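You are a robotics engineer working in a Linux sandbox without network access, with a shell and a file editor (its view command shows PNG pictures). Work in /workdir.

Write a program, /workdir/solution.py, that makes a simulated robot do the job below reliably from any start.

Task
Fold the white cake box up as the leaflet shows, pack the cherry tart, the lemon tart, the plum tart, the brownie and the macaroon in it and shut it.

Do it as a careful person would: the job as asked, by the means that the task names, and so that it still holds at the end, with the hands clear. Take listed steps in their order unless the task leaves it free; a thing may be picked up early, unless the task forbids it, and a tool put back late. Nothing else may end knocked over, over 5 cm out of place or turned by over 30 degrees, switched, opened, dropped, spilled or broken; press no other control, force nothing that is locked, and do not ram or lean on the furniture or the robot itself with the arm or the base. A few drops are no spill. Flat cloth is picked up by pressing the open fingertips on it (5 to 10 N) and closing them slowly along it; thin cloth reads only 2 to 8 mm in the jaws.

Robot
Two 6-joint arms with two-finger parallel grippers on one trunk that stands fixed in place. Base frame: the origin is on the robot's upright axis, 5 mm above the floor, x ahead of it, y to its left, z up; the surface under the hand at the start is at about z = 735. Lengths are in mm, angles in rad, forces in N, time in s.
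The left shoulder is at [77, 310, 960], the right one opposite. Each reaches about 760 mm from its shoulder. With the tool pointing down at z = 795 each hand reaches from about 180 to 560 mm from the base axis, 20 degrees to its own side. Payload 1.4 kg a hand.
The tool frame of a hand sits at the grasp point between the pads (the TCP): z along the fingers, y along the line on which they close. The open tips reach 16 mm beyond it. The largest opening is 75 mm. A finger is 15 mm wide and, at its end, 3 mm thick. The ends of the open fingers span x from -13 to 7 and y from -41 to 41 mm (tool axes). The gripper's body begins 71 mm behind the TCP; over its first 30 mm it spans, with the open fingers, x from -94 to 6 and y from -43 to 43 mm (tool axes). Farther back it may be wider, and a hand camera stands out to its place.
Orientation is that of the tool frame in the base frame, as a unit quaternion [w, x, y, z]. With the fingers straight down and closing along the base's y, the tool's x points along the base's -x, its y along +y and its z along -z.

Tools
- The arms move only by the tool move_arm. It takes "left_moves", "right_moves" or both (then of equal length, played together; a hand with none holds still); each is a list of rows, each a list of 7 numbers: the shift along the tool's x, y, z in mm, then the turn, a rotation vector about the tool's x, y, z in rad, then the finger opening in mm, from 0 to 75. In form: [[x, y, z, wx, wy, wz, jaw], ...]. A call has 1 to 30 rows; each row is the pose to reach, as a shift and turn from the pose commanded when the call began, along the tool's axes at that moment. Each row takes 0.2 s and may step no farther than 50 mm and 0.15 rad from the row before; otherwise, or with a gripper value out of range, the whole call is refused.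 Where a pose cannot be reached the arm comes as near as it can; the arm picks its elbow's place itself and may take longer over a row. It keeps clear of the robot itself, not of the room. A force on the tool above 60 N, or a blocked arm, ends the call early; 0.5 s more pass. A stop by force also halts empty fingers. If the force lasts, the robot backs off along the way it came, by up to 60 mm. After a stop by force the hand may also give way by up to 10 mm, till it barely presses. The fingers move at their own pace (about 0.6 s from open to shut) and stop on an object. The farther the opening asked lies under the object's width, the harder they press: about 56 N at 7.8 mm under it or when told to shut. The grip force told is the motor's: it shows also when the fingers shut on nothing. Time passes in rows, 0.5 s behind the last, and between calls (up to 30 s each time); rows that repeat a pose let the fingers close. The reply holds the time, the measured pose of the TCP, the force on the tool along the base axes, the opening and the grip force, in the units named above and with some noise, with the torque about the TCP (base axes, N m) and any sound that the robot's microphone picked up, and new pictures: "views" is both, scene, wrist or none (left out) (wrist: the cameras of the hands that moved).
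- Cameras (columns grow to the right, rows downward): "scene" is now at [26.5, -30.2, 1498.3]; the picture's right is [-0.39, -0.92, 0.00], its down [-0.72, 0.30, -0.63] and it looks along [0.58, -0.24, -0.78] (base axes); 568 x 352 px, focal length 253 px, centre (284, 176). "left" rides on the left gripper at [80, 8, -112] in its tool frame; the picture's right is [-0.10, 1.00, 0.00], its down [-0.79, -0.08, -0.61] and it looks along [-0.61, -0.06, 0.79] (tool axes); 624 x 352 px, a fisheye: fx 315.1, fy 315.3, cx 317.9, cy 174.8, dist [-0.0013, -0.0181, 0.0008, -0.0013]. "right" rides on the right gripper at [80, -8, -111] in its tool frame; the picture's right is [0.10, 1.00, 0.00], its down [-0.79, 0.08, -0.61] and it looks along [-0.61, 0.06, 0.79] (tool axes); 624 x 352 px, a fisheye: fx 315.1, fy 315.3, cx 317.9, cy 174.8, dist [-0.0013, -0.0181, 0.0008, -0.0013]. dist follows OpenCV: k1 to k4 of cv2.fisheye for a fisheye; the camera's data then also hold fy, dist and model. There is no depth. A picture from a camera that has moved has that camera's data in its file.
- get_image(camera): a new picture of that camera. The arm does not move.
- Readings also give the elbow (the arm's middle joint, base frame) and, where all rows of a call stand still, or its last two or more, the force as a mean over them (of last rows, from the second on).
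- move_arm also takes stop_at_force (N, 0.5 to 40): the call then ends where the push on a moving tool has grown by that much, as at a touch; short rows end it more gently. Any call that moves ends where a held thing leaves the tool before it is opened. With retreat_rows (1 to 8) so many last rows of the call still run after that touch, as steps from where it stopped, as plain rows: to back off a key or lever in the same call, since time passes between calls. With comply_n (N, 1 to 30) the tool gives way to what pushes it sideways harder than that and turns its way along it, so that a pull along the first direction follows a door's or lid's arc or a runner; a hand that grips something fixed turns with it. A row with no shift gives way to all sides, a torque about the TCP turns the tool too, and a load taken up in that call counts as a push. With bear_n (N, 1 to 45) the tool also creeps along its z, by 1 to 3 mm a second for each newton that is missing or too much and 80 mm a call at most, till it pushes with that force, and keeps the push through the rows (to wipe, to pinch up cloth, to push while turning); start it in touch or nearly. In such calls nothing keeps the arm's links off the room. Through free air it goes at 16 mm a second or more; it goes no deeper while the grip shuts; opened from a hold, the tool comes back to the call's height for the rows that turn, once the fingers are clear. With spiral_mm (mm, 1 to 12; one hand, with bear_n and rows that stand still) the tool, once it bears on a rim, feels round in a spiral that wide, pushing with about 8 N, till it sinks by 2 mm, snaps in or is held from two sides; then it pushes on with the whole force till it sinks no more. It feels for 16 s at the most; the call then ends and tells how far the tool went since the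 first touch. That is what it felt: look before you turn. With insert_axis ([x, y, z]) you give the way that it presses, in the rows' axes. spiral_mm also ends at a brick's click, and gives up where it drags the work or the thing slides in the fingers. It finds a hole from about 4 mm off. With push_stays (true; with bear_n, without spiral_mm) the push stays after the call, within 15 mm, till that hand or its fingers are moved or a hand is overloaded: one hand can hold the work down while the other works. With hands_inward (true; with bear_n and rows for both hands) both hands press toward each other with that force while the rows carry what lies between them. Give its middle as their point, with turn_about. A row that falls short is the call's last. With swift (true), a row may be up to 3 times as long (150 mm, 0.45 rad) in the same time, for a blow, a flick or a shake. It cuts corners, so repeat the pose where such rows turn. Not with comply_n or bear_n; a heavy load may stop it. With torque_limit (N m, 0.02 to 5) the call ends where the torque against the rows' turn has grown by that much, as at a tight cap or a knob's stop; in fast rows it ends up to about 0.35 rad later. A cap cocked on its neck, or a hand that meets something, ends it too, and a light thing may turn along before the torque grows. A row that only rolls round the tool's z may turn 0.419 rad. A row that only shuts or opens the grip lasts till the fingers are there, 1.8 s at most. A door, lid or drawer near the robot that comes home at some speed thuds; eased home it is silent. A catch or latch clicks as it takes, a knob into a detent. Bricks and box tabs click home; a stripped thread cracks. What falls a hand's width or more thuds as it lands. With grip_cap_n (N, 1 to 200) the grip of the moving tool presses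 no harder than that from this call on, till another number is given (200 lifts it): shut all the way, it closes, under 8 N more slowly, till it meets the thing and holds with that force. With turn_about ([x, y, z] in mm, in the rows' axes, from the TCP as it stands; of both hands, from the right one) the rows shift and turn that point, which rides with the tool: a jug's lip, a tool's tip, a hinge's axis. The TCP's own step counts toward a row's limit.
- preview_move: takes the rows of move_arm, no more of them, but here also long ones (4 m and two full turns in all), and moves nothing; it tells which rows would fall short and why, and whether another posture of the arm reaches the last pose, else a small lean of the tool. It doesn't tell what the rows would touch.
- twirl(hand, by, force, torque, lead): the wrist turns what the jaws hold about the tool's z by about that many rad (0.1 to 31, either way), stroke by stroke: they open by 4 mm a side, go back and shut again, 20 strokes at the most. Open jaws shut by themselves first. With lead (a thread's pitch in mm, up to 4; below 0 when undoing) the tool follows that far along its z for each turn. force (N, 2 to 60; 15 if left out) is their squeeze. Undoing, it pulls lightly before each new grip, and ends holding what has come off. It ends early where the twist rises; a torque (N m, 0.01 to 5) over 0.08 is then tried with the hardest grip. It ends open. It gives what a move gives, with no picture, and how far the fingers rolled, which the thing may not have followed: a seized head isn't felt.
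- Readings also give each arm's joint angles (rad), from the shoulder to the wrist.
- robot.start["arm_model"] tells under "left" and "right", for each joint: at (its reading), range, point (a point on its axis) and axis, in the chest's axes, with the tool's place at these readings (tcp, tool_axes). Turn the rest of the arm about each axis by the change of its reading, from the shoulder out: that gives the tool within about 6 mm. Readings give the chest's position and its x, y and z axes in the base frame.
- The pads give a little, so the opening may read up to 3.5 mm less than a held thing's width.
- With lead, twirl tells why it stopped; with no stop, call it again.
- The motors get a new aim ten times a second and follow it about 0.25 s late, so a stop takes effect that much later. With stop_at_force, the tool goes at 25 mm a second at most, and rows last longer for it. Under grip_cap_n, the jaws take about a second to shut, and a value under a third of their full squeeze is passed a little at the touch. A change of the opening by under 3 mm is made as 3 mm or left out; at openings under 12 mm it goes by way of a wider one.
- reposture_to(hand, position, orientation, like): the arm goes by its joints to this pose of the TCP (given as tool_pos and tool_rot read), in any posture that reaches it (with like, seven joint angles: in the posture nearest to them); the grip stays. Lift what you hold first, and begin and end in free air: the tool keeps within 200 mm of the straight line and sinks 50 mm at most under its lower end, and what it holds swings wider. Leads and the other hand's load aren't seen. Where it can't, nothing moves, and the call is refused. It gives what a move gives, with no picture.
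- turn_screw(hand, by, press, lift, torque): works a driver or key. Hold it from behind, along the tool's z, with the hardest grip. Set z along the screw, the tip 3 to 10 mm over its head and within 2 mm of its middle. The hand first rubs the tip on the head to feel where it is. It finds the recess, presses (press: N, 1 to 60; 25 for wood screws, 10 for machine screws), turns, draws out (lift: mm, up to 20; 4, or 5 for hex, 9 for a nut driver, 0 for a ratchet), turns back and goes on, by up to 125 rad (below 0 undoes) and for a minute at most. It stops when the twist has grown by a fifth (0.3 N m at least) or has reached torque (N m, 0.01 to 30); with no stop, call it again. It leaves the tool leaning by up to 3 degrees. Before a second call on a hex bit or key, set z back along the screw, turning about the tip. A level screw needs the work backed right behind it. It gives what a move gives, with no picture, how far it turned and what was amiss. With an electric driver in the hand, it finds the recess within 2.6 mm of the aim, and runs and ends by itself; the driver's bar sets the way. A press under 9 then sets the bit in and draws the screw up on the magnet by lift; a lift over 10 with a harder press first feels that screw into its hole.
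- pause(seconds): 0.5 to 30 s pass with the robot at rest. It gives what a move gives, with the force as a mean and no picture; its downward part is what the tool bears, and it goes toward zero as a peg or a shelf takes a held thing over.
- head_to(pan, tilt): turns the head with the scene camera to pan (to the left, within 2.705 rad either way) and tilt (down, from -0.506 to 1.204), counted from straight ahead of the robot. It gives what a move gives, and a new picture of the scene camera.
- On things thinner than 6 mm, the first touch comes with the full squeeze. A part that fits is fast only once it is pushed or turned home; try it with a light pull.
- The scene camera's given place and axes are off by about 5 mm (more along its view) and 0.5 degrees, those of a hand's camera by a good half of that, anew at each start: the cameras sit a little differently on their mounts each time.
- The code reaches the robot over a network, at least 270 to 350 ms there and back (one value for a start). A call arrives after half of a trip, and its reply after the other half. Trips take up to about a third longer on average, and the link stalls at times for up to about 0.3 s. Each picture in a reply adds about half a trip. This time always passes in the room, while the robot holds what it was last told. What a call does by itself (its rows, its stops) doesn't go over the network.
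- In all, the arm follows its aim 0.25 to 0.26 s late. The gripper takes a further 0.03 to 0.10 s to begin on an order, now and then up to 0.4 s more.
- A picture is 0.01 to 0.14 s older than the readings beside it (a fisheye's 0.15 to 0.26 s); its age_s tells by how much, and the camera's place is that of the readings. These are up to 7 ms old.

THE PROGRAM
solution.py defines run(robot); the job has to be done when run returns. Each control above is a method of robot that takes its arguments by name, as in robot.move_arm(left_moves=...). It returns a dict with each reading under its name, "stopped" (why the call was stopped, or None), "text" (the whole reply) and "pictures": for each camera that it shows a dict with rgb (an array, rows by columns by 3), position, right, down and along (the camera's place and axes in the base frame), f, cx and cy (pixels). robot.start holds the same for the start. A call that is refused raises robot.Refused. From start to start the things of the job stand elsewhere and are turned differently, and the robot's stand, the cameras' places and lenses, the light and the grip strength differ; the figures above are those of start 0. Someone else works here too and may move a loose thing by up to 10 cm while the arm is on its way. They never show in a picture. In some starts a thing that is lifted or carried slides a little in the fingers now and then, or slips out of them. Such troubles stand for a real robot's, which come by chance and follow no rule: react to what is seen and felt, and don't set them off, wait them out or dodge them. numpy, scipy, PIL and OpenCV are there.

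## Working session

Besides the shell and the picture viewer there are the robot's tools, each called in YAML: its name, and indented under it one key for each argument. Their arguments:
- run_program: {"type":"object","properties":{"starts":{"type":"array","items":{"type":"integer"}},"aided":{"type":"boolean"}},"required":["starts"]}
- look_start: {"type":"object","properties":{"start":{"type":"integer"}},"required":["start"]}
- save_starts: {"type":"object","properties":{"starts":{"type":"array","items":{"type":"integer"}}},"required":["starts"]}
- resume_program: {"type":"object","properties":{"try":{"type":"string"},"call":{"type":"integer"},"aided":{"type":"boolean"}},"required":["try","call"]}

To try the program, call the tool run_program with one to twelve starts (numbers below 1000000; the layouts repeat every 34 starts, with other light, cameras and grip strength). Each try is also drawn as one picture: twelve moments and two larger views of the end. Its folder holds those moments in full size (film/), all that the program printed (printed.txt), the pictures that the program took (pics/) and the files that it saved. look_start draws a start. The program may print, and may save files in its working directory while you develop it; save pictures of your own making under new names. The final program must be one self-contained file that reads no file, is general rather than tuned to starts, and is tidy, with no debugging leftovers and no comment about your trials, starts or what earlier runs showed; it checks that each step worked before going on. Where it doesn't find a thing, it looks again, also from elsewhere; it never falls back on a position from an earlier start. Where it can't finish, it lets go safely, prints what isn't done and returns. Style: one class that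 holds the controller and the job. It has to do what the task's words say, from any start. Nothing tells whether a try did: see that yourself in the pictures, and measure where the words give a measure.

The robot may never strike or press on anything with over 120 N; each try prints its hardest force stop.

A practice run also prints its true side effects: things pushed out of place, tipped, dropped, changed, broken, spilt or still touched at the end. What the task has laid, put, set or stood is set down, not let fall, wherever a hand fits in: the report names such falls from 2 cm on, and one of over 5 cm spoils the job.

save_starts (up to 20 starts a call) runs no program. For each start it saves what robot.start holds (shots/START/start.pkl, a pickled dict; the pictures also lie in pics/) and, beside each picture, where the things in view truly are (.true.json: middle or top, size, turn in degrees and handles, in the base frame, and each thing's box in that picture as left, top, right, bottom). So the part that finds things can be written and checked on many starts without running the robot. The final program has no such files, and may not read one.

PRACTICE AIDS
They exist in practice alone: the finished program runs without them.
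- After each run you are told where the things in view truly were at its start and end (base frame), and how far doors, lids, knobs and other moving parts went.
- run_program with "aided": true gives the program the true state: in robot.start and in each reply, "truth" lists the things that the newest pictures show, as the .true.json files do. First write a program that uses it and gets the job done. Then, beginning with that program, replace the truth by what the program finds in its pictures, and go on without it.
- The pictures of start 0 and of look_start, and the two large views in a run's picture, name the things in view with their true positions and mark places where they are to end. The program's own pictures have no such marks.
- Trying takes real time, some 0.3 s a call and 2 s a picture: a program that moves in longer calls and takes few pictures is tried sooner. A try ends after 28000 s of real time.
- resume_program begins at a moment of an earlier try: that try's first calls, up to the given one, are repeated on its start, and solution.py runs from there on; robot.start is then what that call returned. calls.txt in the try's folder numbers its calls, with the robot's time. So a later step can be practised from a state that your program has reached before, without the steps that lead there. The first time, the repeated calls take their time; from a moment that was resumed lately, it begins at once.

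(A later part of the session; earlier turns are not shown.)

```bash
cd /workdir; cat dev/p0_head.py dev/p1_arm.py
```

```text
"""Folds the cake box as its leaflet shows, packs the five pastries in it and shuts it.

Lengths are in mm and poses are 4x4 matrices. The box frame has its origin on the table under the
middle of the box's floor, u towards the box's right side, v towards its back and z up.
"""
import re
from collections import namedtuple
from contextlib import suppress
from functools import partial
from itertools import product

import cv2
import numpy as np
from scipy.spatial import ConvexHull
from scipy.spatial.distance import cdist
from scipy.spatial.transform import Rotation

HANDS = ('left', 'right')
OTHER = {'left': 'right', 'right': 'left'}
UP = np.array([0., 0., 1.])


def rotation(vector):
    return cv2.Rodrigues(np.asarray(vector, float))[0]


def rotvec(matrix):
    return Rotation.from_matrix(matrix).as_rotvec()


def unit(v):
    v = np.asarray(v, float)
    return v / (np.linalg.norm(v, axis=-1, keepdims=True) + 1e-12)


def about(axis, degrees):
    return rotation(unit(axis) * np.radians(degrees))


def pose(R=np.eye(3), p=(0, 0, 0)):
    M = np.eye(4)
    M[:3, :3], M[:3, 3] = R, p
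    return M


def inverse(M):
    return pose(M[:3, :3].T, -M[:3, :3].T @ M[:3, 3])


def apply(M, points):
    return np.asarray(points, float) @ M[:3, :3].T + M[:3, 3]


def nudged(M, twist):
    """The pose shifted by twist[:3] and turned on the spot by twist[3:]."""
    return pose(rotation(twist[3:]) @ M[:3, :3], M[:3, 3] + twist[:3])


def gap(A, B):
    """The twist that nudges pose A into pose B."""
    return np.r_[B[:3, 3] - A[:3, 3], rotvec(B[:3, :3] @ A[:3, :3].T)]


def inside(polygon, points):
    a = np.asarray(polygon, float)
    b = np.roll(a, -1, 0)
    x, y = points[:, 0, None], points[:, 1, None]
    cross = (b[:, 0] - a[:, 0]) * (y - a[:, 1]) / (b[:, 1] - a[:, 1] + 1e-12) + a[:, 0]
    return (((a[:, 1] > y) != (b[:, 1] > y)) & (x < cross)).sum(1) % 2 == 1


def project(picture, points):
    """Pixels of points that are given in the camera's own frame."""
    x, y, z = points[..., 0], points[..., 1], points[..., 2]
    if picture.get('model') == 'fisheye':
        r = np.hypot(x, y) + 1e-9
        angle = np.arctan2(r, z)
        scale = angle * np.polyval([*picture['dist'][::-1], 1], np.minimum(angle, 1.4) ** 2) / r
    else:
        scale = 1 / np.maximum(z, 1.)
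    return np.stack([picture['cx'] + picture['f'] * scale * x,
                     picture['cy'] + picture.get('fy', picture['f']) * scale * y], -1)


def rays(picture, pixels):
    """Unit rays through pixels, in the camera's own frame."""
    pixels = np.asarray(pixels, float)
    x = (pixels[..., 0] - picture['cx']) / picture['f']
    y = (pixels[..., 1] - picture['cy']) / picture.get('fy', picture['f'])
    if picture.get('model') != 'fisheye':
        return unit(np.stack([x, y, np.ones_like(x)], -1))
    angle = r = np.hypot(x, y) + 1e-9
    for _ in range(6):
        angle = r / np.polyval([*picture['dist'][::-1], 1], angle ** 2)
    return np.stack([np.sin(angle) * x / r, np.sin(angle) * y / r, np.cos(angle)], -1)


def sample(image, pixels):
    pixels = np.asarray(pixels, np.float32)
    return cv2.remap(image, pixels[..., 0], pixels[..., 1], cv2.INTER_LINEAR, borderMode=cv2.BORDER_REPLICATE)


def corners(low, high):
    return np.array([[x, y, z] for x in (low[0], high[0]) for y in (low[1], high[1]) for z in (low[2], high[2])], float)


def filled(vertices):
    """Points along the edges of a convex body."""
    pairs = np.unique(np.sort(ConvexHull(vertices).simplices[:, [[0, 1], [1, 2], [2, 0]]].reshape(-1, 2)), axis=0)
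    return np.unique(np.vstack([np.linspace(a, b, int(np.linalg.norm(b - a) / 18) + 2) for a, b in vertices[pairs]]), axis=0)


def finer(path, parts):
    """The path with each leg cut into parts."""
    path = np.array(path, float)
    return np.vstack([path[:1], *np.linspace(path[:-1], path[1:], parts + 1, axis=1)[:, 1:]])


def polar(radius, degrees):
    return radius * np.array([np.cos(np.radians(degrees)), np.sin(np.radians(degrees))])


def wrapped(radians):
    return (radians + np.pi) % (2 * np.pi) - np.pi


# A grid of places (x, y) on and around the table, CELL apart.
CELL = 4.
GRID = np.stack(np.meshgrid(np.arange(0, 1100, CELL), np.arange(-900, 760, CELL), indexing='ij'), -1)


def cells(points):
    """Column and row of places in the grid."""
    return (np.asarray(points)[..., 1::-1] - GRID[0, 0, ::-1]) / CELL


def disc(radius):
    return cv2.getStructuringElement(cv2.MORPH_ELLIPSE, (2 * radius + 1,) * 2)


def grown(mask, radius):
    return cv2.dilate(mask.astype(np.uint8), disc(radius)) > 0


def opened(mask, radius):
    return grown(~grown(~mask, radius), radius)


def depth(mask):
    """For each cell of the grid how far it lies inside the mask."""
    inner, outer = (cv2.distanceTransform(part.astype(np.uint8), cv2.DIST_L2, 5) for part in (mask, ~mask))
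    return CELL * (inner - outer)


def largest_patch(mask):
    count, labels = cv2.connectedComponents(mask.astype(np.uint8))
    return mask & (labels == np.bincount(labels.ravel(), mask.ravel(), count).argmax())


def convex(mask):
    if not mask.any():
        return mask
    return cv2.fillConvexPoly(mask.astype(np.uint8), cv2.convexHull(np.argwhere(mask)[:, ::-1].astype(np.int32)), 1) > 0


def beyond_edge(score):
    """The cells beyond the straight line that cuts the most negative score off the near side of the grid."""
    def cut(degrees):
        steps = ((GRID @ polar(1, degrees) + 900) / CELL).astype(int)
        total = np.cumsum(np.bincount(steps.ravel(), score.ravel()))
        return total.min(), steps > total.argmin()

    return min(map(cut, range(-50, 51)), key=lambda option: option[0])[1]


def blank_panels():
    """name: (parent, point on the crease, direction away from the crease, outline), on the flat blank."""
    def both(half):
        return half + [(-u, v) for u, v in half[::-1]]

    panels = {
        'floor': (None, None, None, both([(96.5, -86.5), (96.5, 86.5)])),
        'front': ('floor', (0, -86.5), (0, -1), both([(97.7, -127.7), (97.7, -86.5)])),
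        'top': ('front', (0, -127.7), (0, -1), both([(93.7, -134.5), (93.7, -127.7)])),
        'inner': ('top', (0, -134.5), (0, -1), both([(37.5, -173.4), (37.5, -176.1), (72, -176.1), (72, -173.4),
                                                     (91.7, -173.4), (93, -134.5)])),
        'back': ('floor', (0, 86.5), (0, 1), both([(96.5, 86.5), (96.5, 127.5)])),
        'lid': ('back', (0, 127.5), (0, 1), both([(92.3, 127.5), (92.3, 290.5)])),
        'flap': ('lid', (0, 290.5), (0, 1), both([(86.2, 290.5), (75.2, 323.5)]))}
    for name, s in (('R', 1), ('L', -1)):
        def mirrored(points):
            return [(s * u, v) for u, v in points][::s]

        panels['side' + name] = ('floor', (s * 96.5, 0), (s, 0), mirrored(
            [(96.5, -83.2), (137.5, -83.2), (137.5, 83.2), (96.5, 83.2)]))
        panels['fear' + name] = ('side' + name, (s * 117, -83.2), (0, -1), mirrored(
            [(99.8, -135.3), (124.3, -135.3), (135.4, -117.5), (135.4, -83.2), (99.8, -83.2)]))
        panels['bear' + name] = ('side' + name, (s * 117, 83.2), (0, 1), mirrored(
            [(99.5, 83.2), (135.4, 83.2), (135.4, 112.7), (124.3, 130.8), (99.5, 130.8)]))
        panels['wing' + name] = ('lid', (s * 92.3, 209), (s, 0), mirrored(
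            [(92.3, 132), (102, 135.8), (111, 145.2), (118.3, 155.8), (124.8, 170), (124.8, 271), (92.3, 284)]))
    return panels


CARD = 3.
PANELS = blank_panels()
NAMES = list(PANELS)
LENGTH = {name: ((np.array(outline) - point) @ away).max() for name, (_, point, away, outline) in PANELS.items() if point}
LENGTH['inner'] = 39.
SLOTS = [[(s * 36.5, -77.6), (s * 72.8, -77.6), (s * 72.8, -81.4), (s * 36.5, -81.4)][::s] for s in (1, -1)]


def turned_body(*rings, sides=16):
    """Points round a body, from its rings (radius, height)."""
    return np.array([[*polar(radius, (k + .5) * 360 / sides), z] for radius, z in rings for k in range(sides)])


# For each pastry its width, its body and the part of it that shows its own colour.
Pastry = namedtuple('Pastry', 'width body face')
TART = Pastry(46, turned_body((19, 0), (23, 20)), turned_body((17, 20)))
PASTRIES = {'cherry tart': TART, 'lemon tart': TART, 'plum tart': TART,
            'brownie': Pastry(40, *[turned_body((28, 0), (28, 24), sides=4)] * 2),
            'macaroon': Pastry(42, *[turned_body((20, 0), (21, 6), (18, 16), (10, 23), (1, 25))] * 2)}

# The thickness of their board, the height at which they are carried, and places (u, v) for them in the box.
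BOARD, CARRY = 12., 62.
BERTHS = [(-49, 38), (-49, -32), (49, 38), (49, -32), (0, 3), (0, 44), (0, -38), (-56, 3), (56, 3)]

# Colours against the white card's, as logarithms of red to green, green to blue and brightness: means and spreads.
COLOURS = {'cherry tart': ((1.1, 0, -1.2), (.3, .27, .35)),
           'lemon tart': ((.19, 1.2, -.5), (.06, .27, .35)),
           'plum tart': ((.48, -.4, -1.1), (.15, .25, .35)),
           'brownie': ((.25, .1, -1.15), (.05, .06, .35)),
           'macaroon': ((.13, .24, -.1), (.045, .05, .3)),
           'crust': ((.23, .48, -.4), (.05, .1, .35)),
           'board': ((.29, .33, -.75), (.055, .09, .35)),
           'table': ((-.25, .1, -.7), (.12, .08, .45)),
           'grey': ((0, 0, -.5), (.04, .05, .7))}
IN_GLARE = {'cherry tart': ('plum tart', 'brownie'), 'plum tart': ('brownie',), 'lemon tart': ('macaroon',)}

# The right arm at zero angles, from the chest; the left one is its mirror image.
AXIS_POINTS = np.array([[60, -300, 0], [80, -300, 0], [80, -300, 264], [20, -300, 509], [20, -300, 583],
                        [20, -300, 583]], float)
AXES = np.array([[0, 0, 1], [0, 1, 0], [0, 1, 0], [0, 1, 0], [1, 0, 0], [0, 1, 0]], float)
TOOL = pose(about([1, 0, 0], -90), [64, -133.7, 583])
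MIRROR = {'right': np.eye(4), 'left': np.diag([1., -1, 1, 1])}
SHOULDER = {hand: apply(MIRROR[hand], AXIS_POINTS[0]) for hand in HANDS}
SPAN = np.array([[-2.58, -1.53, .3, -1.535, .04, -2.055], [3.01, 2.05, 3.05, 1.535, 3.1, 2.055]])
STIFFNESS = np.array([68, 68, 68, 8.5, 8.5, 8.5]) * 1000
MOST_GIVE = .35
JOINT_LAG = np.array([.005, .011, .010, .008, .008, .008])

# In the tool frame: one finger with the jaws shut, the rest of the hand, and the end of the fingers.
FINGER = np.array([[6.5, 0, 16], [6.5, 2.5, 16], [-5.5, 0, 16], [-5.5, 2.5, 16], [7, 0, -66], [7, 25, -66],
                   [7, 25, -50], [7, 8, -12], [-56, 0, -36], [-56, 20, -40], [-94, 0, -55], [-94, 25, -55]], float)
BODY = [corners((-94, -45, -100), (7, 45, -62)), corners((-78, -34, -190), (-10, 34, -100)),
        corners((-10, -22, -126), (95, 22, -98))]
FILLED = [filled(part) for part in [FINGER] + BODY]
TIP = np.array([.5, 0, 16])

# A waypoint: true pose, jaw opening, the push to exert there (force and moment) and speed in mm a second.
Way = namedtuple('Way', 'pose jaw push speed', defaults=(None, np.zeros(6), None))

# How a hand stands to a crease: which way round, where along it, and how far it leans to its camera's side.
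Stance = namedtuple('Stance', 'hand flip along pitch')

# How a hand presses on the card: where in the box frame, with what heading, and how far it leans to its camera's side.
Hold = namedtuple('Hold', 'hand u v heading pitch')

# How a hand holds a pastry: the place of its foot, the way the fingers point, how far they lean and fall short of its middle.
Grasp = namedtuple('Grasp', 'x y z heading pitch short')

# A stroke presses this hard (N) and rolls this far. A crease keeps the share SET of what it was bent beyond
# FLEX. A flap counts as flat below FLAT, and its edge slides on a finger beyond STEEP (degrees).
PRESS, TILT, SET, FLEX, FLAT, STEEP = 24., 32., .62, 14., 8., 96.

# For each kind of flap the angle to bend it to, and the angle at which it has to rest afterwards.
FOLDS = {'side': (163, 77), 'top': (135, 52), 'front': (84, 26), 'wing': (158, 80), 'flap': (112, 48)}

# Angles and spreads of the creases that the locked front wall holds.
LOCKED = {'front': (89, 1), 'top': (81, 1), 'inner': (98, 1), 'sideR': (88.5, 1), 'sideL': (88.5, 1), 'fearR': (90, 1), 'fearL': (90, 1)}

# Angles from which to start looking for a panel that hangs on another one of unknown angle.
GUESSES = {'inner': (0, 30, 57, 99), 'lid': (0, 15, 30, 45, 60, 95)}

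# Room to spare for a hand: no more than AMPLE is looked for, and with less than ENOUGH the box is moved.
AMPLE, ENOUGH = 20., 4.

# Where the hands wait, and the place of the box (x, y, yaw) at which both arms reach best round it.
PARKED = {hand: Way(pose(np.diag([-1., 1, -1]), [250, y, 1000]), 75.) for hand, y in zip(HANDS, (480, -480))}
WORKPLACE = np.array([415, -75, np.radians(185)])

# A step of the job and the creases that it bends: plan() gives its room and how the hands stand, do() takes the latter.
Step = namedtuple('Step', 'what creases plan do')

# Layout of the filter's state: the box's pose, each arm's joint offsets and remaining pose error,
# the scene camera's pose error and the angles of the creases (degrees).
BOX, PLACE = slice(0, 6), [0, 1, 5]
OFFSETS = {'left': slice(6, 12), 'right': slice(18, 24)}
SLACK = {'left': slice(12, 18), 'right': slice(24, 30), 'scene': slice(30, 36)}
CREASE = {name: 35 + i for i, name in enumerate(NAMES) if i}
SLACK_SD = np.array([1.5, 1.5, 1.5, .006, .006, .006])


class Trouble(Exception):
    """A step that could not be done."""

class CakeBoxPacker:
    def __init__(self, robot):
        self.robot = robot
        self.reading = dict(robot.start)
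        self.chest = np.array([0, 0, robot.start['chest position'][2]])
        self.mount = {hand: np.zeros(3) for hand in HANDS}
        self.x = np.zeros(35 + len(NAMES))
        offsets = [.015, .025, .025, .035, .035, .05]
        self.P = np.diag(np.r_[[300, 300, 12, .001, .001, 2], offsets, SLACK_SD, offsets, SLACK_SD,
                               [5, 5, 7, .009, .009, .009], [.01] * (len(NAMES) - 1)] ** 2)
        self.x[[*PLACE, 2]] = *WORKPLACE, 740.
        self.aim, self.goal = {}, {}
        for hand in HANDS:
            self.aim[hand], self.goal[hand] = self.joints(hand), Way(self.tool(hand), 75.)
        self.rims = self.rim_points()
        self.skin = self.skin_points()
        self.hulls = [ConvexHull(part).equations for part in [FINGER] + BODY]
        self.scenery = {}
        self.table = self.free = np.full(GRID.shape[:2], 100, np.float32)
        self.calibrated, self.adrift = set(), set()
        self.board = np.zeros(GRID.shape[:2], bool)
        self.white, self.loose, self.packed = {}, {}, {}
        self.clicks = self.failures = 0

    # ------------------------------------------------------------------ kinematics

    def forward(self, hand, q):
        """The tool's pose at these joint angles, the Jacobian, and a point on each joint's axis."""
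        R, t = np.eye(3), self.chest
        points, axes = np.empty((6, 3)), np.empty((6, 3))
        for i in range(6):
            points[i], axes[i] = R @ AXIS_POINTS[i] + t, R @ AXES[i]
            R = R @ rotation(AXES[i] * q[i])
< truncated lines 341-353 >
...arctan2(R[0, 1], R[2, 1]), np.arccos(np.clip(R[1, 1], -1, 1)), np.arctan2(R[1, 0], -R[1, 2])
        pitch = (pitch + np.pi / 2) % (2 * np.pi) - np.pi / 2
        out, up = np.hypot(*wrist[:2]) - 20 - 74 * np.sin(pitch), wrist[2] - 74 * np.cos(pitch)
        upper, fore, kink = 264., np.hypot(60, 245), np.arctan2(60, 245)
        cosine = (out ** 2 + up ** 2 - upper ** 2 - fore ** 2) / (2 * upper * fore)
        if abs(cosine) > 1:
            return None
        elbow = np.arccos(cosine)
        shoulder = np.arctan2(out, up) - np.arctan2(fore * np.sin(elbow), upper + fore * cosine)
        q = np.array([swing, shoulder, elbow + kink, pitch - shoulder - elbow - kink, bend, roll]) - self.x[OFFSETS[hand]]
        return q if np.all((q > SPAN[0] - leeway) & (q < SPAN[1] + leeway)) else None

    def joints(self, hand):
        return np.delete(self.reading[hand + '_joint angles'], 2)

    def read_tool(self, hand):
        return pose(self.forward(hand, self.joints(hand))[0][:3, :3], self.reading[hand + '_tool_pos'])

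    def tool(self, hand, x=None):
        """Where the tool truly is, as far as the filter knows."""
        x = self.x if x is None else x
        q = self.joints(hand)
        bent = gap(self.forward(hand, q)[0], self.forward(hand, q + x[OFFSETS[hand]])[0])
        return nudged(nudged(self.read_tool(hand), bent), x[SLACK[hand]])

    # ------------------------------------------------------------------ motion

    def call(self, name, **arguments):
        before = {hand: self.read_tool(hand) for hand in HANDS}
        reply = getattr(self.robot, name)(**arguments)
        self.reading.update(reply)
        self.clicks += sum(line.count('click') for line in reply['text'].splitlines() if line.startswith('heard'))
        for hand in HANDS:
            moved = gap(before[hand], self.read_tool(hand))
            keep = np.exp(-np.linalg.norm(moved[:3]) / 200 - np.linalg.norm(moved[3:]))
            part = SLACK[hand]
            self.x[part] *= keep
            self.P[part] *= keep
            self.P[:, part] *= keep
            self.P[part, part] += np.diag((1 - keep ** 2) * SLACK_SD ** 2)
        return reply

    def rows(self, hand, ways, speed):
        """Waypoints cut into steps of one row each."""
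        rows, here = [], self.goal[hand]
        for way in ways:
            way = way._replace(jaw=here.jaw if way.jaw is None else way.jaw)
            twist, stride = gap(here.pose, way.pose), .2 * (way.speed or speed)
            count = int(np.ceil(max(np.linalg.norm(twist[:3]) / min(stride, 40), np.abs(way.push - here.push)[:3].max() / 8,
                                    np.linalg.norm(twist[3:]) / min(.12, stride / 120), 1)))
            rows += [Way(nudged(here.pose, twist * share), way.jaw, here.push + (way.push - here.push) * share)
                     for share in np.arange(1, count + 1) / count]
            here = way
        return rows

    def give(self, hand, q, push):
        """How far the soft joints give under a push."""
        return push @ self.forward(hand, q)[1] / STIFFNESS if push.any() else np.zeros(6)

    def sprung(self, hand, q, push):
        """The command under which the joints rest at q and exert the push, or as much of it as they may."""
        give = self.give(hand, q, push)
        return q + give * MOST_GIVE / max(MOST_GIVE, *np.abs(give))

    def aims(self, hand, rows):
        """The joint angles to command for the rows, each joint led by its friction."""
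        aims, at, lead = [], self.joints(hand), 0.
        for row in rows:
            q = self.solve(hand, row.pose, leeway=.1)
            if q is None:
                raise Trouble(f'the {hand} arm cannot reach a pose')
            want = np.clip((q - at) / .003, -1, 1)
            lead = np.where(np.abs(want) > .1, want, .6 * lead)
            at = np.clip(at, q + (lead - 1) * JOINT_LAG, q + (lead + 1) * JOINT_LAG)
            aims.append(self.sprung(hand, q, row.push) + lead * JOINT_LAG)
        return np.clip(aims, SPAN[0] + .004, SPAN[1] - .004)

    def move(self, speed=200., hold=0, views=None, grip=None, slips=4, **ways):
        """Takes one or both hands through their waypoints, and holds the last for some rows.

        The robot stops when the card slides out of a grip; the move is then taken up again, so many times at most.
        """
        rows = {hand: self.rows(hand, way, speed) for hand, way in ways.items()}
        count = max(map(len, rows.values())) + hold
        rows = {hand: own + own[-1:] * (count - len(own)) for hand, own in rows.items()}
        aims = {hand: np.vstack([self.aim[hand], self.aims(hand, own)]) for hand, own in rows.items()}
        poses = {hand: [self.forward(hand, q)[0] for q in own] for hand, own in aims.items()}
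        places = [0.]
        for k in range(count):
            size = np.max([np.linalg.norm(gap(own[k], own[k + 1]).reshape(2, 3), axis=1) / [48, .144] for own in poses.values()])
            places += list(np.linspace(k, k + 1, int(size) + 2)[1:])
        for first in range(1, len(places), 30):
            part = places[first:first + 30]
            arguments = {'views': views} if views and part[-1] == count else {}
            if grip:
                arguments['grip_cap_n'] = grip
            sent = {hand: np.transpose([np.interp(part, range(count + 1), own) for own in aims[hand].T]) for hand in rows}
            for hand in rows:
                back = inverse(self.forward(hand, self.aim[hand])[0])
                moves = [back @ self.forward(hand, q)[0] for q in sent[hand]]
                arguments[hand + '_moves'] = [[*map(float, M[:3, 3]), *map(float, rotvec(M[:3, :3])),
                                               float(rows[hand][int(np.ceil(place)) - 1].jaw)] for M, place in zip(moves, part)]
            reply = self.call('move_arm', **arguments)
            for hand in rows:
                self.aim[hand], self.goal[hand] = sent[hand][-1], rows[hand][int(np.ceil(part[-1])) - 1]
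            if reply['stopped'] or 'out of reach' in reply['text']:
                rest = {hand: [way] for hand, way in self.goal.items() if way.push.any()}
                for hand in HANDS if reply['stopped'] else rows:
                    self.aim[hand], self.goal[hand] = self.joints(hand), Way(self.tool(hand), self.goal[hand].jaw)
                    self.adrift.add(hand)
                slip = re.search(r'row (\d+).*left the tool', reply['stopped'] or '')
                if not (slip and slips):
                    raise Trouble(f"a move ended early ({reply['stopped'] or 'out of reach'})")
                done = min(int(part[int(slip[1]) - 1]), count - 1)
                return self.move(speed, 0, views, grip, slips - 1, **rest | {hand: own[done:] for hand, own in rows.items()})
        return reply

    # ------------------------------------------------------------------ keeping clear

    @staticmethod
    def skin_points():
        """Points all over the flat blank, for each panel."""
        skin = {}
        for name, (_, _, _, outline) in PANELS.items():
            low, high = np.min(outline, 0) + .5, np.max(outline, 0) - .5
            grid = np.stack(np.meshgrid(*(np.linspace(a, b, int((b - a) / 11) + 2) for a, b in zip(low, high))), -1)
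            grid = grid.reshape(-1, 2)[inside(outline, grid.reshape(-1, 2))]
            skin[name] = np.c_[grid, np.full(len(grid), CARD / 2)]
        return skin

    def box_points(self, x=None):
        box = self.box(x)
        return np.vstack([apply(box @ M, self.skin[name]) for name, M in self.panel_poses(x).items()])

    def arm_points(self, hand, way=None):
        """Points all over a hand and points along its arm's links: as they are now, or at a waypoint."""
        q = self.joints(hand) if way is None else self.solve(hand, way.pose, leeway=.1)
        tool, _, joints = self.forward(hand, q + self.x[OFFSETS[hand]])
        finger = FILLED[0] + [0, (way or self.goal[hand]).jaw / 2, 0]
        return (apply(tool, np.vstack([finger, finger * [1, -1, 1], *FILLED[1:]])),
                np.linspace(joints[1:4], joints[2:5], 6).reshape(-1, 3))

    def clearance(self, hand, way, points, other=None):
        """How far a hand and its arm stay from the points, the trunk and the other arm (at a waypoint, if given)."""
        q = self.solve(hand, way.pose, leeway=.1)
        if q is None:
            return -1000.
        other_parts, other_links = self.arm_points(OTHER[hand], other)
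        local = apply(inverse(way.pose), np.vstack([points, other_parts]))
        local = local[np.abs(local - [0, 0, -87]).max(1) < 170]
        finger = np.c_[local[:, 0], np.abs(local[:, 1]) - way.jaw / 2, local[:, 2]]
        room = [(own @ hull[:, :3].T + hull[:, 3]).max(1).min(initial=60)
                for own, hull in zip([finger] + [local] * len(BODY), self.hulls)]
        parts, links = self.arm_points(hand, way)
        high = points[points[:, 2] > links[:, 2].min() - 110]
        room += [cdist(links, high).min(initial=110) - 50, cdist(links, other_links).min() - 100,
                 cdist(links, other_parts).min() - 55, cdist(parts, other_links).min() - 55]
        parts = apply(self.forward(hand, self.sprung(hand, q, way.push))[0], np.vstack(self.hand_parts(way.jaw)))
        room.append(np.maximum(parts[:, 0] - 178, np.minimum(parts[:, 2] - self.chest[2] + 50, parts[:, 0] - 110)).min())
        return min(room)

    def ease(self, hand, way):
        """How far a waypoint lies inside the arm's reach, roughly in mm."""
        q = self.solve(hand, way.pose)
        if q is None:
            return -1000.
        both = np.array([q, self.sprung(hand, q, way.push)])
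        to_stretch = 516 * (1 - np.cos((both[:, 2].min() - .24) / 2))
        to_stops = np.minimum(both - SPAN[0], SPAN[1] - both) - [.03, .03, .03, .03, .08, .03]
        return min(1.5 * (to_stretch - 2), 300 * to_stops.min(), 23 + 130 * (MOST_GIVE - np.abs(self.give(hand, q, way.push)).max()))

    def room(self, hand, ways, points, other=None):
        """The least ease and clearance along waypoints, and table under the fingertips where they press down.

        The other hand is taken to be parked, or at the waypoint given.
        """
        least = 1000.
        for way in ways:
            least = min(least, self.ease(hand, way))
            if way.push[2] < -10:
                tips = apply(way.pose, TIP + np.outer([-.5, .5], [0, way.jaw, 0]))
                least = min(least, sample(self.table, cells(tips)[None]).min())
            if least < 0:
                return least
        for way in ways:
            least = min(least, self.clearance(hand, way, points, other or PARKED[OTHER[hand]]))
            if least < 0:
                break
        return least

    def roomiest(self, options, room):
        """The first option with ample room (a later one after failures), else the one with the most: its room and itself."""
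        best, ample = (-1000., None), 0
        for option in options:
            own = room(option)
            if own > min(best[0], AMPLE):
                best = (own, option)
            ample += own > AMPLE
            if ample > self.failures:
                break
        return best

    def obstacles(self, box=True):
        points = np.vstack([np.zeros((0, 3)), *self.scenery.values(), *([self.box_points(), self.contents()] if box else [])])
        return points[points[:, 2] > self.x[2] + 6]

    def lifted(self, hand, M, height):
        """The pose raised, and drawn in towards the shoulder as far as its reach needs."""
        inward = unit((SHOULDER[hand] - M[:3, 3]) * [1, 1, 0])
        for shift in (0, 1, -1, 2, -2, 3, 4, 6):
            raised = pose(p=height * (UP + shift * inward / 8)) @ M
            if not height or self.ease(hand, Way(raised)) > 0:
                return raised
        return None

    def route(self, hand, target, jaw):
        """Waypoints up, across and down to the target that keep as clear of everything as can be."""
        here, points, routes = self.goal[hand], self.obstacles(), []
        for level in self.x[2] + np.array([45, 90, 140, 200, 260, 320]):
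            ends = [self.lifted(hand, M, max(0., level - M[2, 3])) for M in (here.pose, target)]
            a, b = (None if M is None else self.solve(hand, M, leeway=.1) for M in ends)
            if a is None or b is None:
                continue
            across = [Way(nudged(self.forward(hand, q + self.x[OFFSETS[hand]])[0], self.x[SLACK[hand]]), jaw)
                      for q in np.linspace(a, b, int(np.abs(b - a).max() / .08) + 2)]
            lowest = min(apply(way.pose, np.vstack(self.hand_parts(jaw)))[:, 2].min() for way in across) - self.x[2]
            room = min(lowest, *(self.clearance(hand, way, points) for way in across))
            routes.append((room, [Way(ends[0], here.jaw), *across[1:], Way(target, jaw, speed=120)]))
            if room > 18:
                break
        room, ways = max(routes, key=lambda route: route[0], default=(-1, None))
        if room < 0:
            raise Trouble(f'there is no clear way for the {hand} hand')
        return ways

    def travel(self, hand, target, jaw=None, **options):
        jaw = self.goal[hand].jaw if jaw is None else jaw
        return self.move(**{hand: self.route(hand, target, jaw)}, **options)

    def park(self, *hands):
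        """Takes hands out of the way. After a stop, which shifts an arm's command, that is set anew."""
        for hand in hands:
            if np.abs(gap(self.goal[hand].pose, PARKED[hand].pose)).max() > .01:
                self.travel(hand, PARKED[hand].pose, 75., grip=200)
            if hand in self.adrift:
                tool = self.forward(hand, self.aim[hand])[0]
                self.call('reposture_to', hand=hand, position=tool[:3, 3].tolist(), like=np.insert(self.aim[hand], 2, 0).tolist(),
                          orientation=np.roll(Rotation.from_matrix(tool[:3, :3]).as_quat(), 1).tolist())
                self.adrift.remove(hand)

    @staticmethod
    def downward(hand, point, roll=0., lean=0.):
        """Axes of a hand over a point: its camera turned by roll from the shoulder's side, its fingers leaning away."""
        out = unit((point - SHOULDER[hand]) * [1, 1, 0])
        across = np.cross(UP, out)
        return about(across, -lean) @ about(UP, roll) @ np.array([-out, across, -UP]).T

    def vantage(self, hand, point, distance, rolls=(0, 40, -40, 80, -80)):
        """A clear pose from which the hand's camera sees the point, just above the fingertips."""
        points = self.obstacles()
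        for lean in (0, 15, -15, 30, 45, 58):
            for roll in rolls:
                R = self.downward(hand, point, roll, lean)
                M = pose(R, point - R @ ([80, 0, -112] + distance * unit([-.52, 0, 1])))
                if self.room(hand, [Way(M, 75.)], points) > 12:
                    return M
        raise Trouble(f'the {hand} camera cannot be brought to look at a place')
```

```bash
cd /workdir; cat dev/p2_see.py; cat dev/dbg.py dev/tips.py dev/part.sh dev/mk.sh
```

```text
    # ------------------------------------------------------------------ the box's model

    def box(self, x=None):
        return nudged(np.eye(4), np.r_[(self.x if x is None else x)[:5], 0]) @ pose(
            rotation(UP * (self.x if x is None else x)[5]))

    def angle(self, name):
        return self.x[CREASE[name]]

    def panel_poses(self, x=None):
        """Each panel's pose in the box frame."""
        x = self.x if x is None else x
        poses = {'floor': np.eye(4)}
        for name in NAMES[1:]:
            parent, point, away, _ = PANELS[name]
            point = np.array([*point, CARD / 2])
            R = rotation(np.array([away[1], -away[0], 0]) * np.radians(x[CREASE[name]]))
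            poses[name] = poses[parent] @ pose(R, point - R @ point)
        return poses

    @staticmethod
    def carried(name):
        """Indices of a panel and of all that hang on it."""
        return [NAMES.index(name)] + [i for other in NAMES if PANELS[other][0] == name
                                      for i in CakeBoxPacker.carried(other)]

    @staticmethod
    def rim_points(locked=False):
        """Points round each panel: its index, u, v, the outward normal and the panel beyond (-1 at a cut edge).

        Once the front wall is locked, its inner wall and the slots no longer stand out.
        """
        rows = []
        for index, name in enumerate(NAMES):
            for outline in [PANELS[name][3]] * (name != 'inner' or not locked) + SLOTS * (name == 'floor' and not locked):
                outline = np.array(outline, float)
                for a, b in zip(outline, np.roll(outline, -1, 0)):
                    count = int(np.linalg.norm(b - a) / 4 + .1)
                    normal = unit([b[1] - a[1], a[0] - b[0]])
                    points = a + np.outer((np.arange(count) + .5) / max(count, 1), b - a)
                    beyond = np.full(count, -1)
                    for i, other in enumerate(NAMES):
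                        beyond[inside(PANELS[other][3], points + .5 * normal) & (i != index)] = i
                    rows += [(index, *point, *normal, i) for point, i in zip(points, beyond)]
        return np.array(rows)

    def visible_rims(self, eye, x):
        """The cut edges and outlining creases that an eye sees, in the box frame: panel index, point, normal, tangent."""
        poses = np.array(list(self.panel_poses(x).values()))
        eyes = np.array([apply(inverse(M), eye) for M in poses])
        over = eyes[:, 2] > CARD / 2
        index, beyond = self.rims[:, [0, 5]].astype(int).T
        rims = self.rims[(beyond < 0) | (eyes[index, 2] < -5) & over[beyond]]
        index = rims[:, 0].astype(int)
        flat = np.c_[rims[:, 1:3], CARD * over[index]]
        sight = unit(eyes[index] - flat)
        facing = (sight[:, :2] * rims[:, 3:5]).sum(1) > 0
        points = np.einsum('nij,nj->ni', poses[index, :3, :3], flat) + poses[index, :3, 3]
        normals = np.einsum('nij,nj->ni', poses[index, :3, :3], np.c_[rims[:, 3:5], facing * (.5 - over[index]) * 2])
        seen = facing | (np.abs(sight[:, 2]) > .08)
        for i, name in enumerate(NAMES):
            local = apply(inverse(poses[i]), points)
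            t = (eyes[i, 2] - CARD / 2) / (eyes[i, 2] - local[:, 2] + 1e-9)
            behind = np.flatnonzero((t > 0) & (t < .997) & (index != i) & seen)
            hits = eyes[i] + t[behind, None] * (local[behind] - eyes[i])
            seen[behind[inside(PANELS[name][3], hits)]] = False
        return index[seen], points[seen], normals[seen], np.cross(poses[index, :3, 2], normals)[seen]

    # ------------------------------------------------------------------ seeing

    def camera(self, name, picture, x=None):
        """A camera's true pose."""
        x = self.x if x is None else x
        axes = np.transpose([picture['right'], picture['down'], picture['along']])
        told = pose(Rotation.from_matrix(axes).as_matrix(), picture['position'])
        if name == 'scene':
            return nudged(told, x[SLACK[name]])
        return self.tool(name, x) @ pose(p=self.mount[name]) @ inverse(self.read_tool(name)) @ told

    @staticmethod
    def hand_parts(jaw):
        """Convex parts of a hand, in its tool frame."""
        return [(FINGER + [0, jaw / 2, 0]) * [1, s, 1] for s in (1, -1)] + BODY

    def hidden(self, name, picture):
        """The pixels that the robot itself covers."""
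        mask = np.zeros(picture['rgb'].shape[:2], np.uint8)
        to_camera = inverse(self.camera(name, picture))
        for hand in HANDS:
            parts = self.hand_parts(self.reading[hand + '_gripper_width'])
            parts = [apply(self.tool(hand), part) for part in (parts[:3] if hand == name else parts)]
            if hand != name:
                points = self.forward(hand, self.joints(hand))[2]
                ball = corners((-36, -36, -36), (36, 36, 36))
                parts += [np.vstack([a + ball, b + ball]) for a, b in zip(points[:-1], points[1:])]
            for part in parts:
                part = apply(to_camera, part)
                share = np.linspace(0, 1, 4)[:, None, None, None]
                part = (part[:, None] * share + part[None] * (1 - share)).reshape(-1, 3)
                part = part[part[:, 2] > 20]
                if len(part) > 2:
                    pixels = np.clip(project(picture, part), -3000, 3000).astype(np.int32)
                    cv2.fillConvexPoly(mask, cv2.convexHull(pixels), 1)
        grow = 5 if name == 'scene' else 11
        return cv2.dilate(mask, np.ones((grow, grow), np.uint8)).astype(np.float32)

    @staticmethod
    def whiteness(picture):
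        rgb = picture['rgb'].astype(np.float32)
        return np.log(cv2.GaussianBlur((rgb.min(2) + rgb.mean(2)) / 2, (0, 0), .7) + 60)

    def view_of_rims(self, name, picture, mask, x):
        """The rim points in a picture: panel index, base-frame point, pixel, outward pixel normal, weight."""
        camera, box = self.camera(name, picture, x), self.box(x)
        index, points, normals, tangents = self.visible_rims(apply(inverse(box), camera[:3, 3]), x)
        to_camera = inverse(camera) @ box
        local = apply(to_camera, points)
        pixels = project(picture, local)
        along = project(picture, apply(to_camera, points + tangents)) - pixels
        across = unit(np.c_[along[:, 1], -along[:, 0]])
        across *= np.sign(((project(picture, apply(to_camera, points + normals)) - pixels) * across).sum(1))[:, None]
        keep = np.all((pixels > 3) & (pixels < np.array(mask.shape[::-1]) - 4), 1) & (unit(local)[:, 2] > .5)
        keep[keep] = mask[pixels[keep, 1].astype(int), pixels[keep, 0].astype(int)] == 0
        weight = np.minimum(1, np.linalg.norm(along, axis=1) * 4 / 3)
        return index[keep], apply(box, points[keep]), pixels[keep], across[keep], weight[keep]

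    @staticmethod
    def edges_near(white, mask, pixels, across, reach):
        """For each pixel the way to the nearest good drop from card to background, and its strength."""
        steps = np.arange(-reach - 2, reach + 3.)
        line = pixels[:, None] + steps[None, :, None] * across[:, None]
        aside = 1.5 * np.c_[-across[:, 1], across[:, 0]][:, None]
        profile = (sample(white, line) + sample(white, line + aside) + sample(white, line - aside)) / 3
        drop = (profile[:, :-2] - profile[:, 2:]) * (sample(mask, line)[:, 1:-1] == 0)
        peak = (drop[:, 1:-1] >= drop[:, :-2]) & (drop[:, 1:-1] > drop[:, 2:])
        merit = peak * np.minimum(drop[:, 1:-1], .2) * (1 - .5 * (steps[2:-2] / reach) ** 2)
        best, row = merit.argmax(1), np.arange(len(pixels))
        a, b, c = drop[row, best], drop[row, best + 1], drop[row, best + 2]
        way = steps[2:-2][best] + np.clip(.5 * (a - c) / (a - 2 * b + c - 1e-9), -.5, .5)
        return way, np.clip((b - .04) / .08, 0, 1) * (merit.max(1) > 0)

    def edge_jacobian(self, name, picture, x, index, points, pixels, across):
        """How far each rim pixel moves along its normal for each part of the state."""
        camera, box = self.camera(name, picture, x), self.box(x)
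        to_camera = inverse(camera)
        slope = np.stack([((project(picture, apply(to_camera, points + .1 * e)) - pixels) * across).sum(1) * 10
                          for e in np.eye(3)], 1)
        J = np.zeros((len(points), len(x)))
        J[:, BOX] = np.c_[slope, np.cross(points - box[:3, 3], slope)]
        centre = camera[:3, 3] if name == 'scene' else self.tool(name, x)[:3, 3]
        J[:, SLACK[name]] = -np.c_[slope, np.cross(points - centre, slope)]
        if name != 'scene':
            J[:, OFFSETS[name]] = J[:, SLACK[name]] @ self.forward(name, self.joints(name))[1]
        for crease, M in list(self.panel_poses(x).items())[1:]:
            _, point, away, _ = PANELS[crease]
            axis, point = (box @ M)[:3, :3] @ [away[1], -away[0], 0], apply(box @ M, [*point, CARD / 2])
            swing = (np.cross(axis, points - point) * slope).sum(1) * np.pi / 180
            J[:, CREASE[crease]] = swing * np.isin(index, self.carried(crease))
        return J

    def fit(self, views, x, reaches, skip=()):
        """Fits the state to the card's edges in the views, starting from x and leaving out the panels to skip.

        Returns the state, its covariance, and for each panel the weight of its rim that was found and in view.
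        """
        prior = np.linalg.inv(self.P)
        tally = np.zeros((2, len(NAMES)))
        for reach in reaches:
            parts = []
            for name, picture, white, mask in views:
                index, points, pixels, across, weight = self.view_of_rims(name, picture, mask, x)
                if len(index):
                    near = max(2, reach // 3) if name == 'scene' else reach
                    way, strength = self.edges_near(white, mask, pixels, across, near)
                    J = self.edge_jacobian(name, picture, x, index, points, pixels, across)
                    parts.append((J, way, strength, weight * ~np.isin(index, skip), index, np.full(len(way), near)))
            if not parts:
                return self.x, self.P, tally
            J, way, strength, weight, index, near = (np.concatenate(part) for part in zip(*parts))
            step = np.zeros(len(x))
            for share in (1, 1 / 2, 1 / 3, 1 / 4, 1 / 4):
                w = strength * weight / (1 + ((way - J @ step) / (share * near + .3)) ** 2) ** 2 / np.maximum(2, near / 2) ** 2
                information = J.T @ (J * w[:, None]) + prior
                step = np.linalg.solve(information, J.T @ (w * way) - prior @ (x - self.x))
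            x = x + step
        found = (strength > .2) & (np.abs(way - J @ step) < 1.5)
        tally = np.array([np.bincount(index, weight * found, len(NAMES)), np.bincount(index, weight, len(NAMES))])
        return x, np.linalg.inv(information), tally

    def views(self, pictures):
        return [(name, picture, self.whiteness(picture), self.hidden(name, picture))
                for name, picture in pictures.items()]

    def loosen(self, shift=0., turn=0., **creases):
        """Tells the filter that the box may have slid, or that creases are near new angles: name=(angle, spread)."""
        self.P[PLACE, PLACE] += np.array([shift, shift, np.radians(turn)]) ** 2
        for name, (angle, spread) in creases.items():
            i = CREASE[name]
            self.P[i] = self.P[:, i] = 0
            self.x[i], self.P[i, i] = angle, spread ** 2

    def scan(self, views, x, name):
        """The angle of a crease at which the edges of what it carries show best."""
        def merit(angle):
            trial, total = x.copy(), -((angle - x[CREASE[name]]) / 40) ** 2
            trial[CREASE[name]] = angle
            for camera, picture, white, mask in views:
                index, _, pixels, across, weight = self.view_of_rims(camera, picture, mask, trial)
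                own = np.isin(index, self.carried(name))
                if own.any():
                    way, strength = self.edges_near(white, mask, pixels[own], across[own], 4)
                    total += weight[own] @ (strength * np.exp(-way ** 2 / (1.5 if camera == 'scene' else 6)) - .3)
            return total

        return max(np.arange(0., 111, 2), key=merit)

    def settle(self, views, x, changed, **guess):
        """The fit after a scan of the changed creases, which starts from guessed angles for some of them."""
        x = x.copy()
        x[[CREASE[name] for name in guess]] = list(guess.values())
        for name in changed:
            x[CREASE[name]] = self.scan(views, x, name)
            self.loosen(**{name: (x[CREASE[name]], 8 if guess else 4)})
        return self.fit(views, x, (10, 8, 6, 4, 3) if guess else (6, 4, 3))

    @staticmethod
    def sound(tally):
        """Whether enough of the edges that should show were found."""
        return tally[0].sum() > max(25, .45 * tally[1].sum())

    def see(self, reply, *changed):
        """Updates the filter from a reply's pictures, after the named creases have changed."""
        views = self.views(reply['pictures'])
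        skip = [index for name in changed for index in self.carried(name)]
        self.loosen(4, 2)
        for name in NAMES[1:]:
            self.P[CREASE[name], CREASE[name]] += 2. * (self.angle(name) > FLAT)
        x, _, tally = self.fit(views, self.x, (24, 16, 10, 6, 4), skip)
        scene = [view for view in views if view[0] == 'scene']
        if scene and tally[0].sum() < .75 * tally[1].sum():
            self.loosen(50, 20)
            for start in self.likely_states(scene[0], self.x[5] + np.radians(np.arange(-45, 46, 3)))[:2]:
                start = self.fit(scene, start, (12, 6), skip)[0]
                other, _, count = self.fit(views, start, (12, 8, 6, 4), skip)
                if count.sum(1) @ [1, -.5] > tally.sum(1) @ [1, -.5]:
                    x, tally = other, count
        guesses = [{}] + [{name: angle} for name in changed[1:] for angle in GUESSES.get(name, ())]
        x, P, tally = max((self.settle(views, x, changed, **guess) for guess in guesses), key=lambda fit: fit[2].sum(1) @ [1, -.4])
        if not self.sound(tally):
            raise Trouble('the box does not look as it should')
        self.x, self.P = x, P
        return tally

    @staticmethod
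    def apex_near(picture, pixel, reach):
        """The end of the dark finger that points up towards this pixel, and its contrast."""
        left, top = np.round(pixel).astype(int) - reach
        grey = cv2.resize(picture['rgb'][top:top + 2 * reach + 8, left:left + 2 * reach + 1].astype(np.float32).mean(2), None,
                          fx=4, fy=4, interpolation=cv2.INTER_CUBIC)
        dark, light = np.percentile(grey[-12:], 8), np.percentile(grey[:4 * reach], 25)
        count, labels = cv2.connectedComponents((grey < (dark + light) / 2).astype(np.uint8))
        rows, columns = np.nonzero(labels == np.bincount(labels[-1], labels[-1] > 0, count).argmax())
        end = [columns[rows <= rows.min() + 8].mean() + .5, rows.min()]
        return np.array([left, top]) + np.array(end) / 4 - .5, (light - dark) * (rows.min() > 0)

    def find_fingertips(self, hand, picture):
        """Learns where the camera sits against the fingertips, from a picture of them over the white card."""
        self.mount[hand] = np.zeros(3)
        to_camera = inverse(self.camera(hand, picture)) @ self.tool(hand)
        tips = np.array([[6.5, s * (self.reading[hand + '_gripper_width'] / 2 + 1.9), 16] for s in (1, -1)])
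        pixels = project(picture, apply(to_camera, tips))
        seen, contrast = zip(*(self.apex_near(picture, self.apex_near(picture, pixel, 28)[0], 12) for pixel in pixels))
        J = np.stack([(project(picture, apply(to_camera, tips - e)) - pixels).ravel() for e in np.eye(3)], 1)
        off = (seen - pixels).ravel()
        mount = np.linalg.solve(J.T @ J + .04 * np.eye(3), J.T @ off)
        good = min(contrast) > 40 and np.abs(J @ mount - off).max() < 1.8 and np.abs(mount).max() < 15
        self.mount[hand] = mount * good
        return good
import pickle, time, sys, copy, traceback
np.set_printoptions(precision=1,suppress=True,linewidth=220)
TN={'right front ear':'fearR','left front ear':'fearL','right back ear':'bearR','left back ear':'bearL','right side':'sideR','left side':'sideL','front wall':'front','wall top':'top','inner wall':'inner','back wall':'back','lid':'lid','lid flap':'flap','right lid wing':'wingR','left lid wing':'wingL'}
def FAKE(s): return type(s.robot).__name__=='Fake'
def short(c):
    if isinstance(c,Stance): return f'{c.hand[0]}{c.flip:+d}/{c.along:.0f}/{c.pitch}'
    if callable(c): return c.__name__[:5]
    if isinstance(c,(tuple,list)): return '('+' '.join(map(short,c))+')'
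    return f'{c:.0f}' if isinstance(c,float) else str(c)
class Dev(CakeBoxPacker):
    def __init__(s,robot):
        s.log=[]; s.truth={}; s.tt={}; s.ncall=0; s.lines=[]; s.left=None
        super().__init__(robot)
        if 'STATE' in globals():
            import base64,zlib; st=pickle.loads(zlib.decompress(base64.b64decode(STATE))); s.__dict__.update(st); s.goal={h:Way(*g) for h,g in s.goal.items()}; s.reading.update(robot.start if not FAKE(s) else {})
        s.rims=s.rim_points(s.clicks>1); s.note(robot.start); s.log.append(('start',robot.start,None))
    def say(s,*a):
        s.lines.append(f'{s.ncall:3d} '+' '.join(map(str,a)))
    def state(s):
        d={k:copy.deepcopy(v) if k not in('table','free','scenery','board') else v for k,v in s.__dict__.items() if k not in('robot','log','rims','skin','hulls','goal','reading','lines')}
        d['goal']={h:tuple(g) for h,g in s.goal.items()}; d['reading']={k:v for k,v in s.reading.items() if k not in('pictures','truth','text')}; return d
    def note(s,r):
        for t in r.get('truth',[]):
            n=t['name'].replace('white cake box ',''); n=TN.get(n,n); s.truth[n]=t; s.tt[n]=s.ncall
    def call(s,name,**a):
        pre=s.state(); r=super().call(name,**a); s.ncall+=1; s.note(r)
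        stack=[f.name for f in traceback.extract_stack()[:-1] if f.name not in('move','call','travel','<lambda>')]
        s.log.append((name,r,dict(pre=pre,n=s.ncall,args=a,tag='/'.join(stack[-3:]))))
        for l in r['text'].split('\n'):
            if ('reach' in l or 'heard' in l) and not r['stopped']: s.say('!!',l[:150],stack[-1])
        if r['stopped']: s.say('!!',r['stopped'][:75],stack[-1])
        return r
    def errors(s):
        b=s.truth.get('white cake box'); out=''
        if s.tt.get('white cake box')==s.ncall:
            e=s.x[:3]+[0,0,1.5]-b['centre']; y=np.degrees(wrapped(s.x[5]-np.radians(b['yaw'])))
            if abs(e).max()>4.5 or abs(y)>1.5 or b['tilt']: out+=f" ERR box{e} {y:.1f} t{b['tilt']}"
        for n in NAMES[1:]:
            if s.tt.get(n)==s.ncall and abs(s.truth[n]['now']-s.angle(n))>(5 if n not in('top','inner') else 8): out+=f" ERR {n} {s.angle(n):.0f}/{s.truth[n]['now']:.0f}"
        return out
    def see(s,reply,*changed):
        if FAKE(s):
            if s.angle('inner')>70: s.clicks=2
            if changed==('back','lid'): s.loosen(back=(88,1),lid=(93,1))
            if changed==('lid','flap') and s.angle('lid')>70: s.loosen(flap=(90,1))
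            return np.ones((2,len(NAMES)))*30
        s.log[-1][2]['see']=(s.x.copy(),s.P.copy(),changed,dict(s.mount)); was=s.x[PLACE]
        t=super().see(reply,*changed); d=s.x[PLACE]-was; d[2]=np.degrees(d[2]); e=s.errors(); q=t[0].sum()/t[1].sum()
        if changed or e or q<.72 or abs(d).max()>5: s.say('  see',f'{q:.2f}',*(f'{n}={s.angle(n):.0f}' for n in changed),f'moved {d}' if abs(d).max()>3 else '',e)
        return t
    def bend(s,name,st,target):
        r=super().bend(name,st,target); s.say(f"  bend {name} plan {r[0]:.0f} jaw {s.goal[st.hand].jaw:.0f} w {s.reading[st.hand+'_gripper_width']:.0f} g {s.reading[st.hand+'_grasp_force']}"); return r
    def find_fingertips(s,h,p):
        ok=super().find_fingertips(h,p); s.say('  tips',h,ok,s.mount[h]); return ok
    def make_room(s,steps):
        s.left=len(steps); t=time.process_time(); c=super().make_room(steps); s.say(steps[0].what.upper(),short(c),f'room {steps[0].plan()[0]:.0f} cpu {time.process_time()-t:.0f}'); return c
    def slide(s,target):
        s.say('SLIDE',s.x[PLACE]*[1,1,57.3],'->',target*[1,1,57.3]); super().slide(target)
    def drag(s,step):
        a=s.x[PLACE]; super().drag(step); s.say('DRAG',a*[1,1,57.3],'->',s.x[PLACE]*[1,1,57.3])
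    def slide_grip(s,path):
        g,p=super().slide_grip(path); len(path)>2 and s.say('  grip',short(g),len(p),'of',len(path)); return g,p
    def failed(s,step,t):
        s.say('FAIL',str(t)[:110],[f'{f.name}:{f.lineno}' for f in traceback.extract_tb(t.__traceback__)][1:]); s.let_go()
    def note_pastry(s,kind,place):
        super().note_pastry(kind,place); t=s.truth.get(kind)
        if t and s.tt[kind]==s.ncall and not FAKE(s) and s.ncall>8:
            e=place-[*t['centre'][:2],t['foot_top_z'][0],t['yaw']]; e[3]=(e[3]+45)%90-45 if kind=='brownie' else 0
            if abs(e[:3]).max()>18 or traceback.extract_stack()[-2].name=='find_near': s.say('  ',kind,'in' if kind in s.packed else 'at',place[:2].round(),'err',e.round(),'tilt',t['tilt'])
    def find_near(s,hand,reply,kind,place):
        if FAKE(s): return s.note_pastry(kind,place)
        super().find_near(hand,reply,kind,place)
    def find_pastries(s,view):
        if not(FAKE(s) and s.ncall>4): super().find_pastries(view)
    def survey(s):
        if 'STATE' not in globals(): super().survey()
    def steps(s): return super().steps()[-(s.left or 99):]
    def overlay(s,name,pic,x=None,k=2):
        x=s.x if x is None else x; mask=s.hidden(name,pic)
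        im=cv2.resize(pic['rgb'],None,fx=k,fy=k,interpolation=cv2.INTER_CUBIC)
        cs,_=cv2.findContours(cv2.resize(mask.astype(np.uint8),None,fx=k,fy=k),cv2.RETR_LIST,cv2.CHAIN_APPROX_NONE); cv2.drawContours(im,cs,-1,(0,0,255),1)
        idx,P,uv,n,w=s.view_of_rims(name,pic,mask,x)
        if len(idx):
            way,st=s.edges_near(s.whiteness(pic),mask,uv,n,3)
            for p,g in zip(uv,(st>.2)&(abs(way)<1.5)): cv2.circle(im,tuple(int(v) for v in (p+.5)*k),1,(0,255,0) if g else (255,0,0),-1)
        return im
    def save(s):
        open('notes.txt','w').write('\n'.join(s.lines)+'\n')
        if not FAKE(s): s.log.append(('end',{},dict(pre=s.state(),n=s.ncall+1))); pickle.dump(s.log,open('log.pkl','wb'))
def run(robot):
    s=getattr(robot,'Dev',Dev)(robot) if type(robot).__name__=='Fake' else Dev(robot)
    try: exp(s)
    except Exception as e: s.say('EXC',repr(e),[f'{f.name}:{f.lineno}' for f in traceback.extract_tb(e.__traceback__)][2:])
    s.say('END t',round(s.reading['t']),'cpu',round(time.process_time())); s.save(); return s
WATCH=('front','top','inner','fearR','fearL','sideR','sideL')
def rep(s,h,cr,*names):
    if FAKE(s) or not s.truth: return
    F=inverse(s.crease(cr)); T=F@s.tool(h); r=s.reading; w=r[h+'_gripper_width']; j=w/2+1.2
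    s.say(sorted(apply(T,TIP+[[0,j,0],[0,-j,0]])[:,1:].round().astype(int).tolist()),round(np.degrees(np.arctan2(T[1,2],-T[2,2]))),'F',(F[:3,:3]@r[h+'_ft_force']).round(),'w',w,'g',r[h+'_grasp_force'],[round(s.truth[k]['now']) if s.tt.get(k)==s.ncall else '-' for k in names],s.truth['white cake box']['centre'],s.truth['white cake box']['tilt'])
"""tips.py RUN hand crease from to: fingertips (out, up, along) from a crease after each call"""
import sys; sys.path.insert(0,'/workdir/dev')
from ov import *
run,h,cr,a,b=sys.argv[1:6]; L=load(runs(run.replace('_','_start'))[0])
for n in range(int(a),int(b)+1):
    s,r,e=at(L,n)
    if h+'_moves' not in e['args'] and not r.get('truth'): continue
    F=S.inverse(s.crease(cr)); T=F@s.tool(h); G=F@s.goal[h].pose; w=r[h+'_gripper_width']; j=w/2+1.2; g=s.goal[h].jaw/2+1.2
    f=lambda T,j: sorted(S.apply(T,S.TIP+[[0,j,0],[0,-j,0]])[:,1:].round().astype(int).tolist())
    tl=lambda T: round(np.degrees(np.arctan2(T[1,2],-T[2,2])))
    print(n,e['tag'].split('/')[-1],f(T,j),tl(T),'goal',f(G,g),tl(G),'F',(F[:3,:3]@r[h+'_ft_force']).round(),'w',w,'g',r[h+'_grasp_force'],{k:round(s.truth[k]['now']) for k in sys.argv[6:] if s.tt.get(k)==n} or '')
#!/bin/bash
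# part.sh RUN_START CALL 'from step' 'to step'
cd /workdir; (cat dev/e_part.py; echo "FROM,TO='$3','$4'") > /tmp/e_part.py; dev/mk.sh /tmp/e_part.py runs/${1%_*}_start${1#*_} $2
#!/bin/bash
# mk.sh [expfile] [run folder, call number to resume after]
cd /workdir; cat dev/p[0-9]*_*.py dev/dbg.py > dev/lib.py; cat dev/lib.py ${1:-dev/exp.py} > solution.py
if [ -n "$2" ]; then python3 - "$2" "$3" >> solution.py <<'P'
import sys,pickle,base64,zlib
L=pickle.load(open(sys.argv[1]+'/log.pkl','rb')); e=[e for _,_,e in L if e and e['n']==int(sys.argv[2])+1][0]
print('STATE=%r'%base64.b64encode(zlib.compress(pickle.dumps(e['pre']))))
P
fi
python3 -c "import solution"
```

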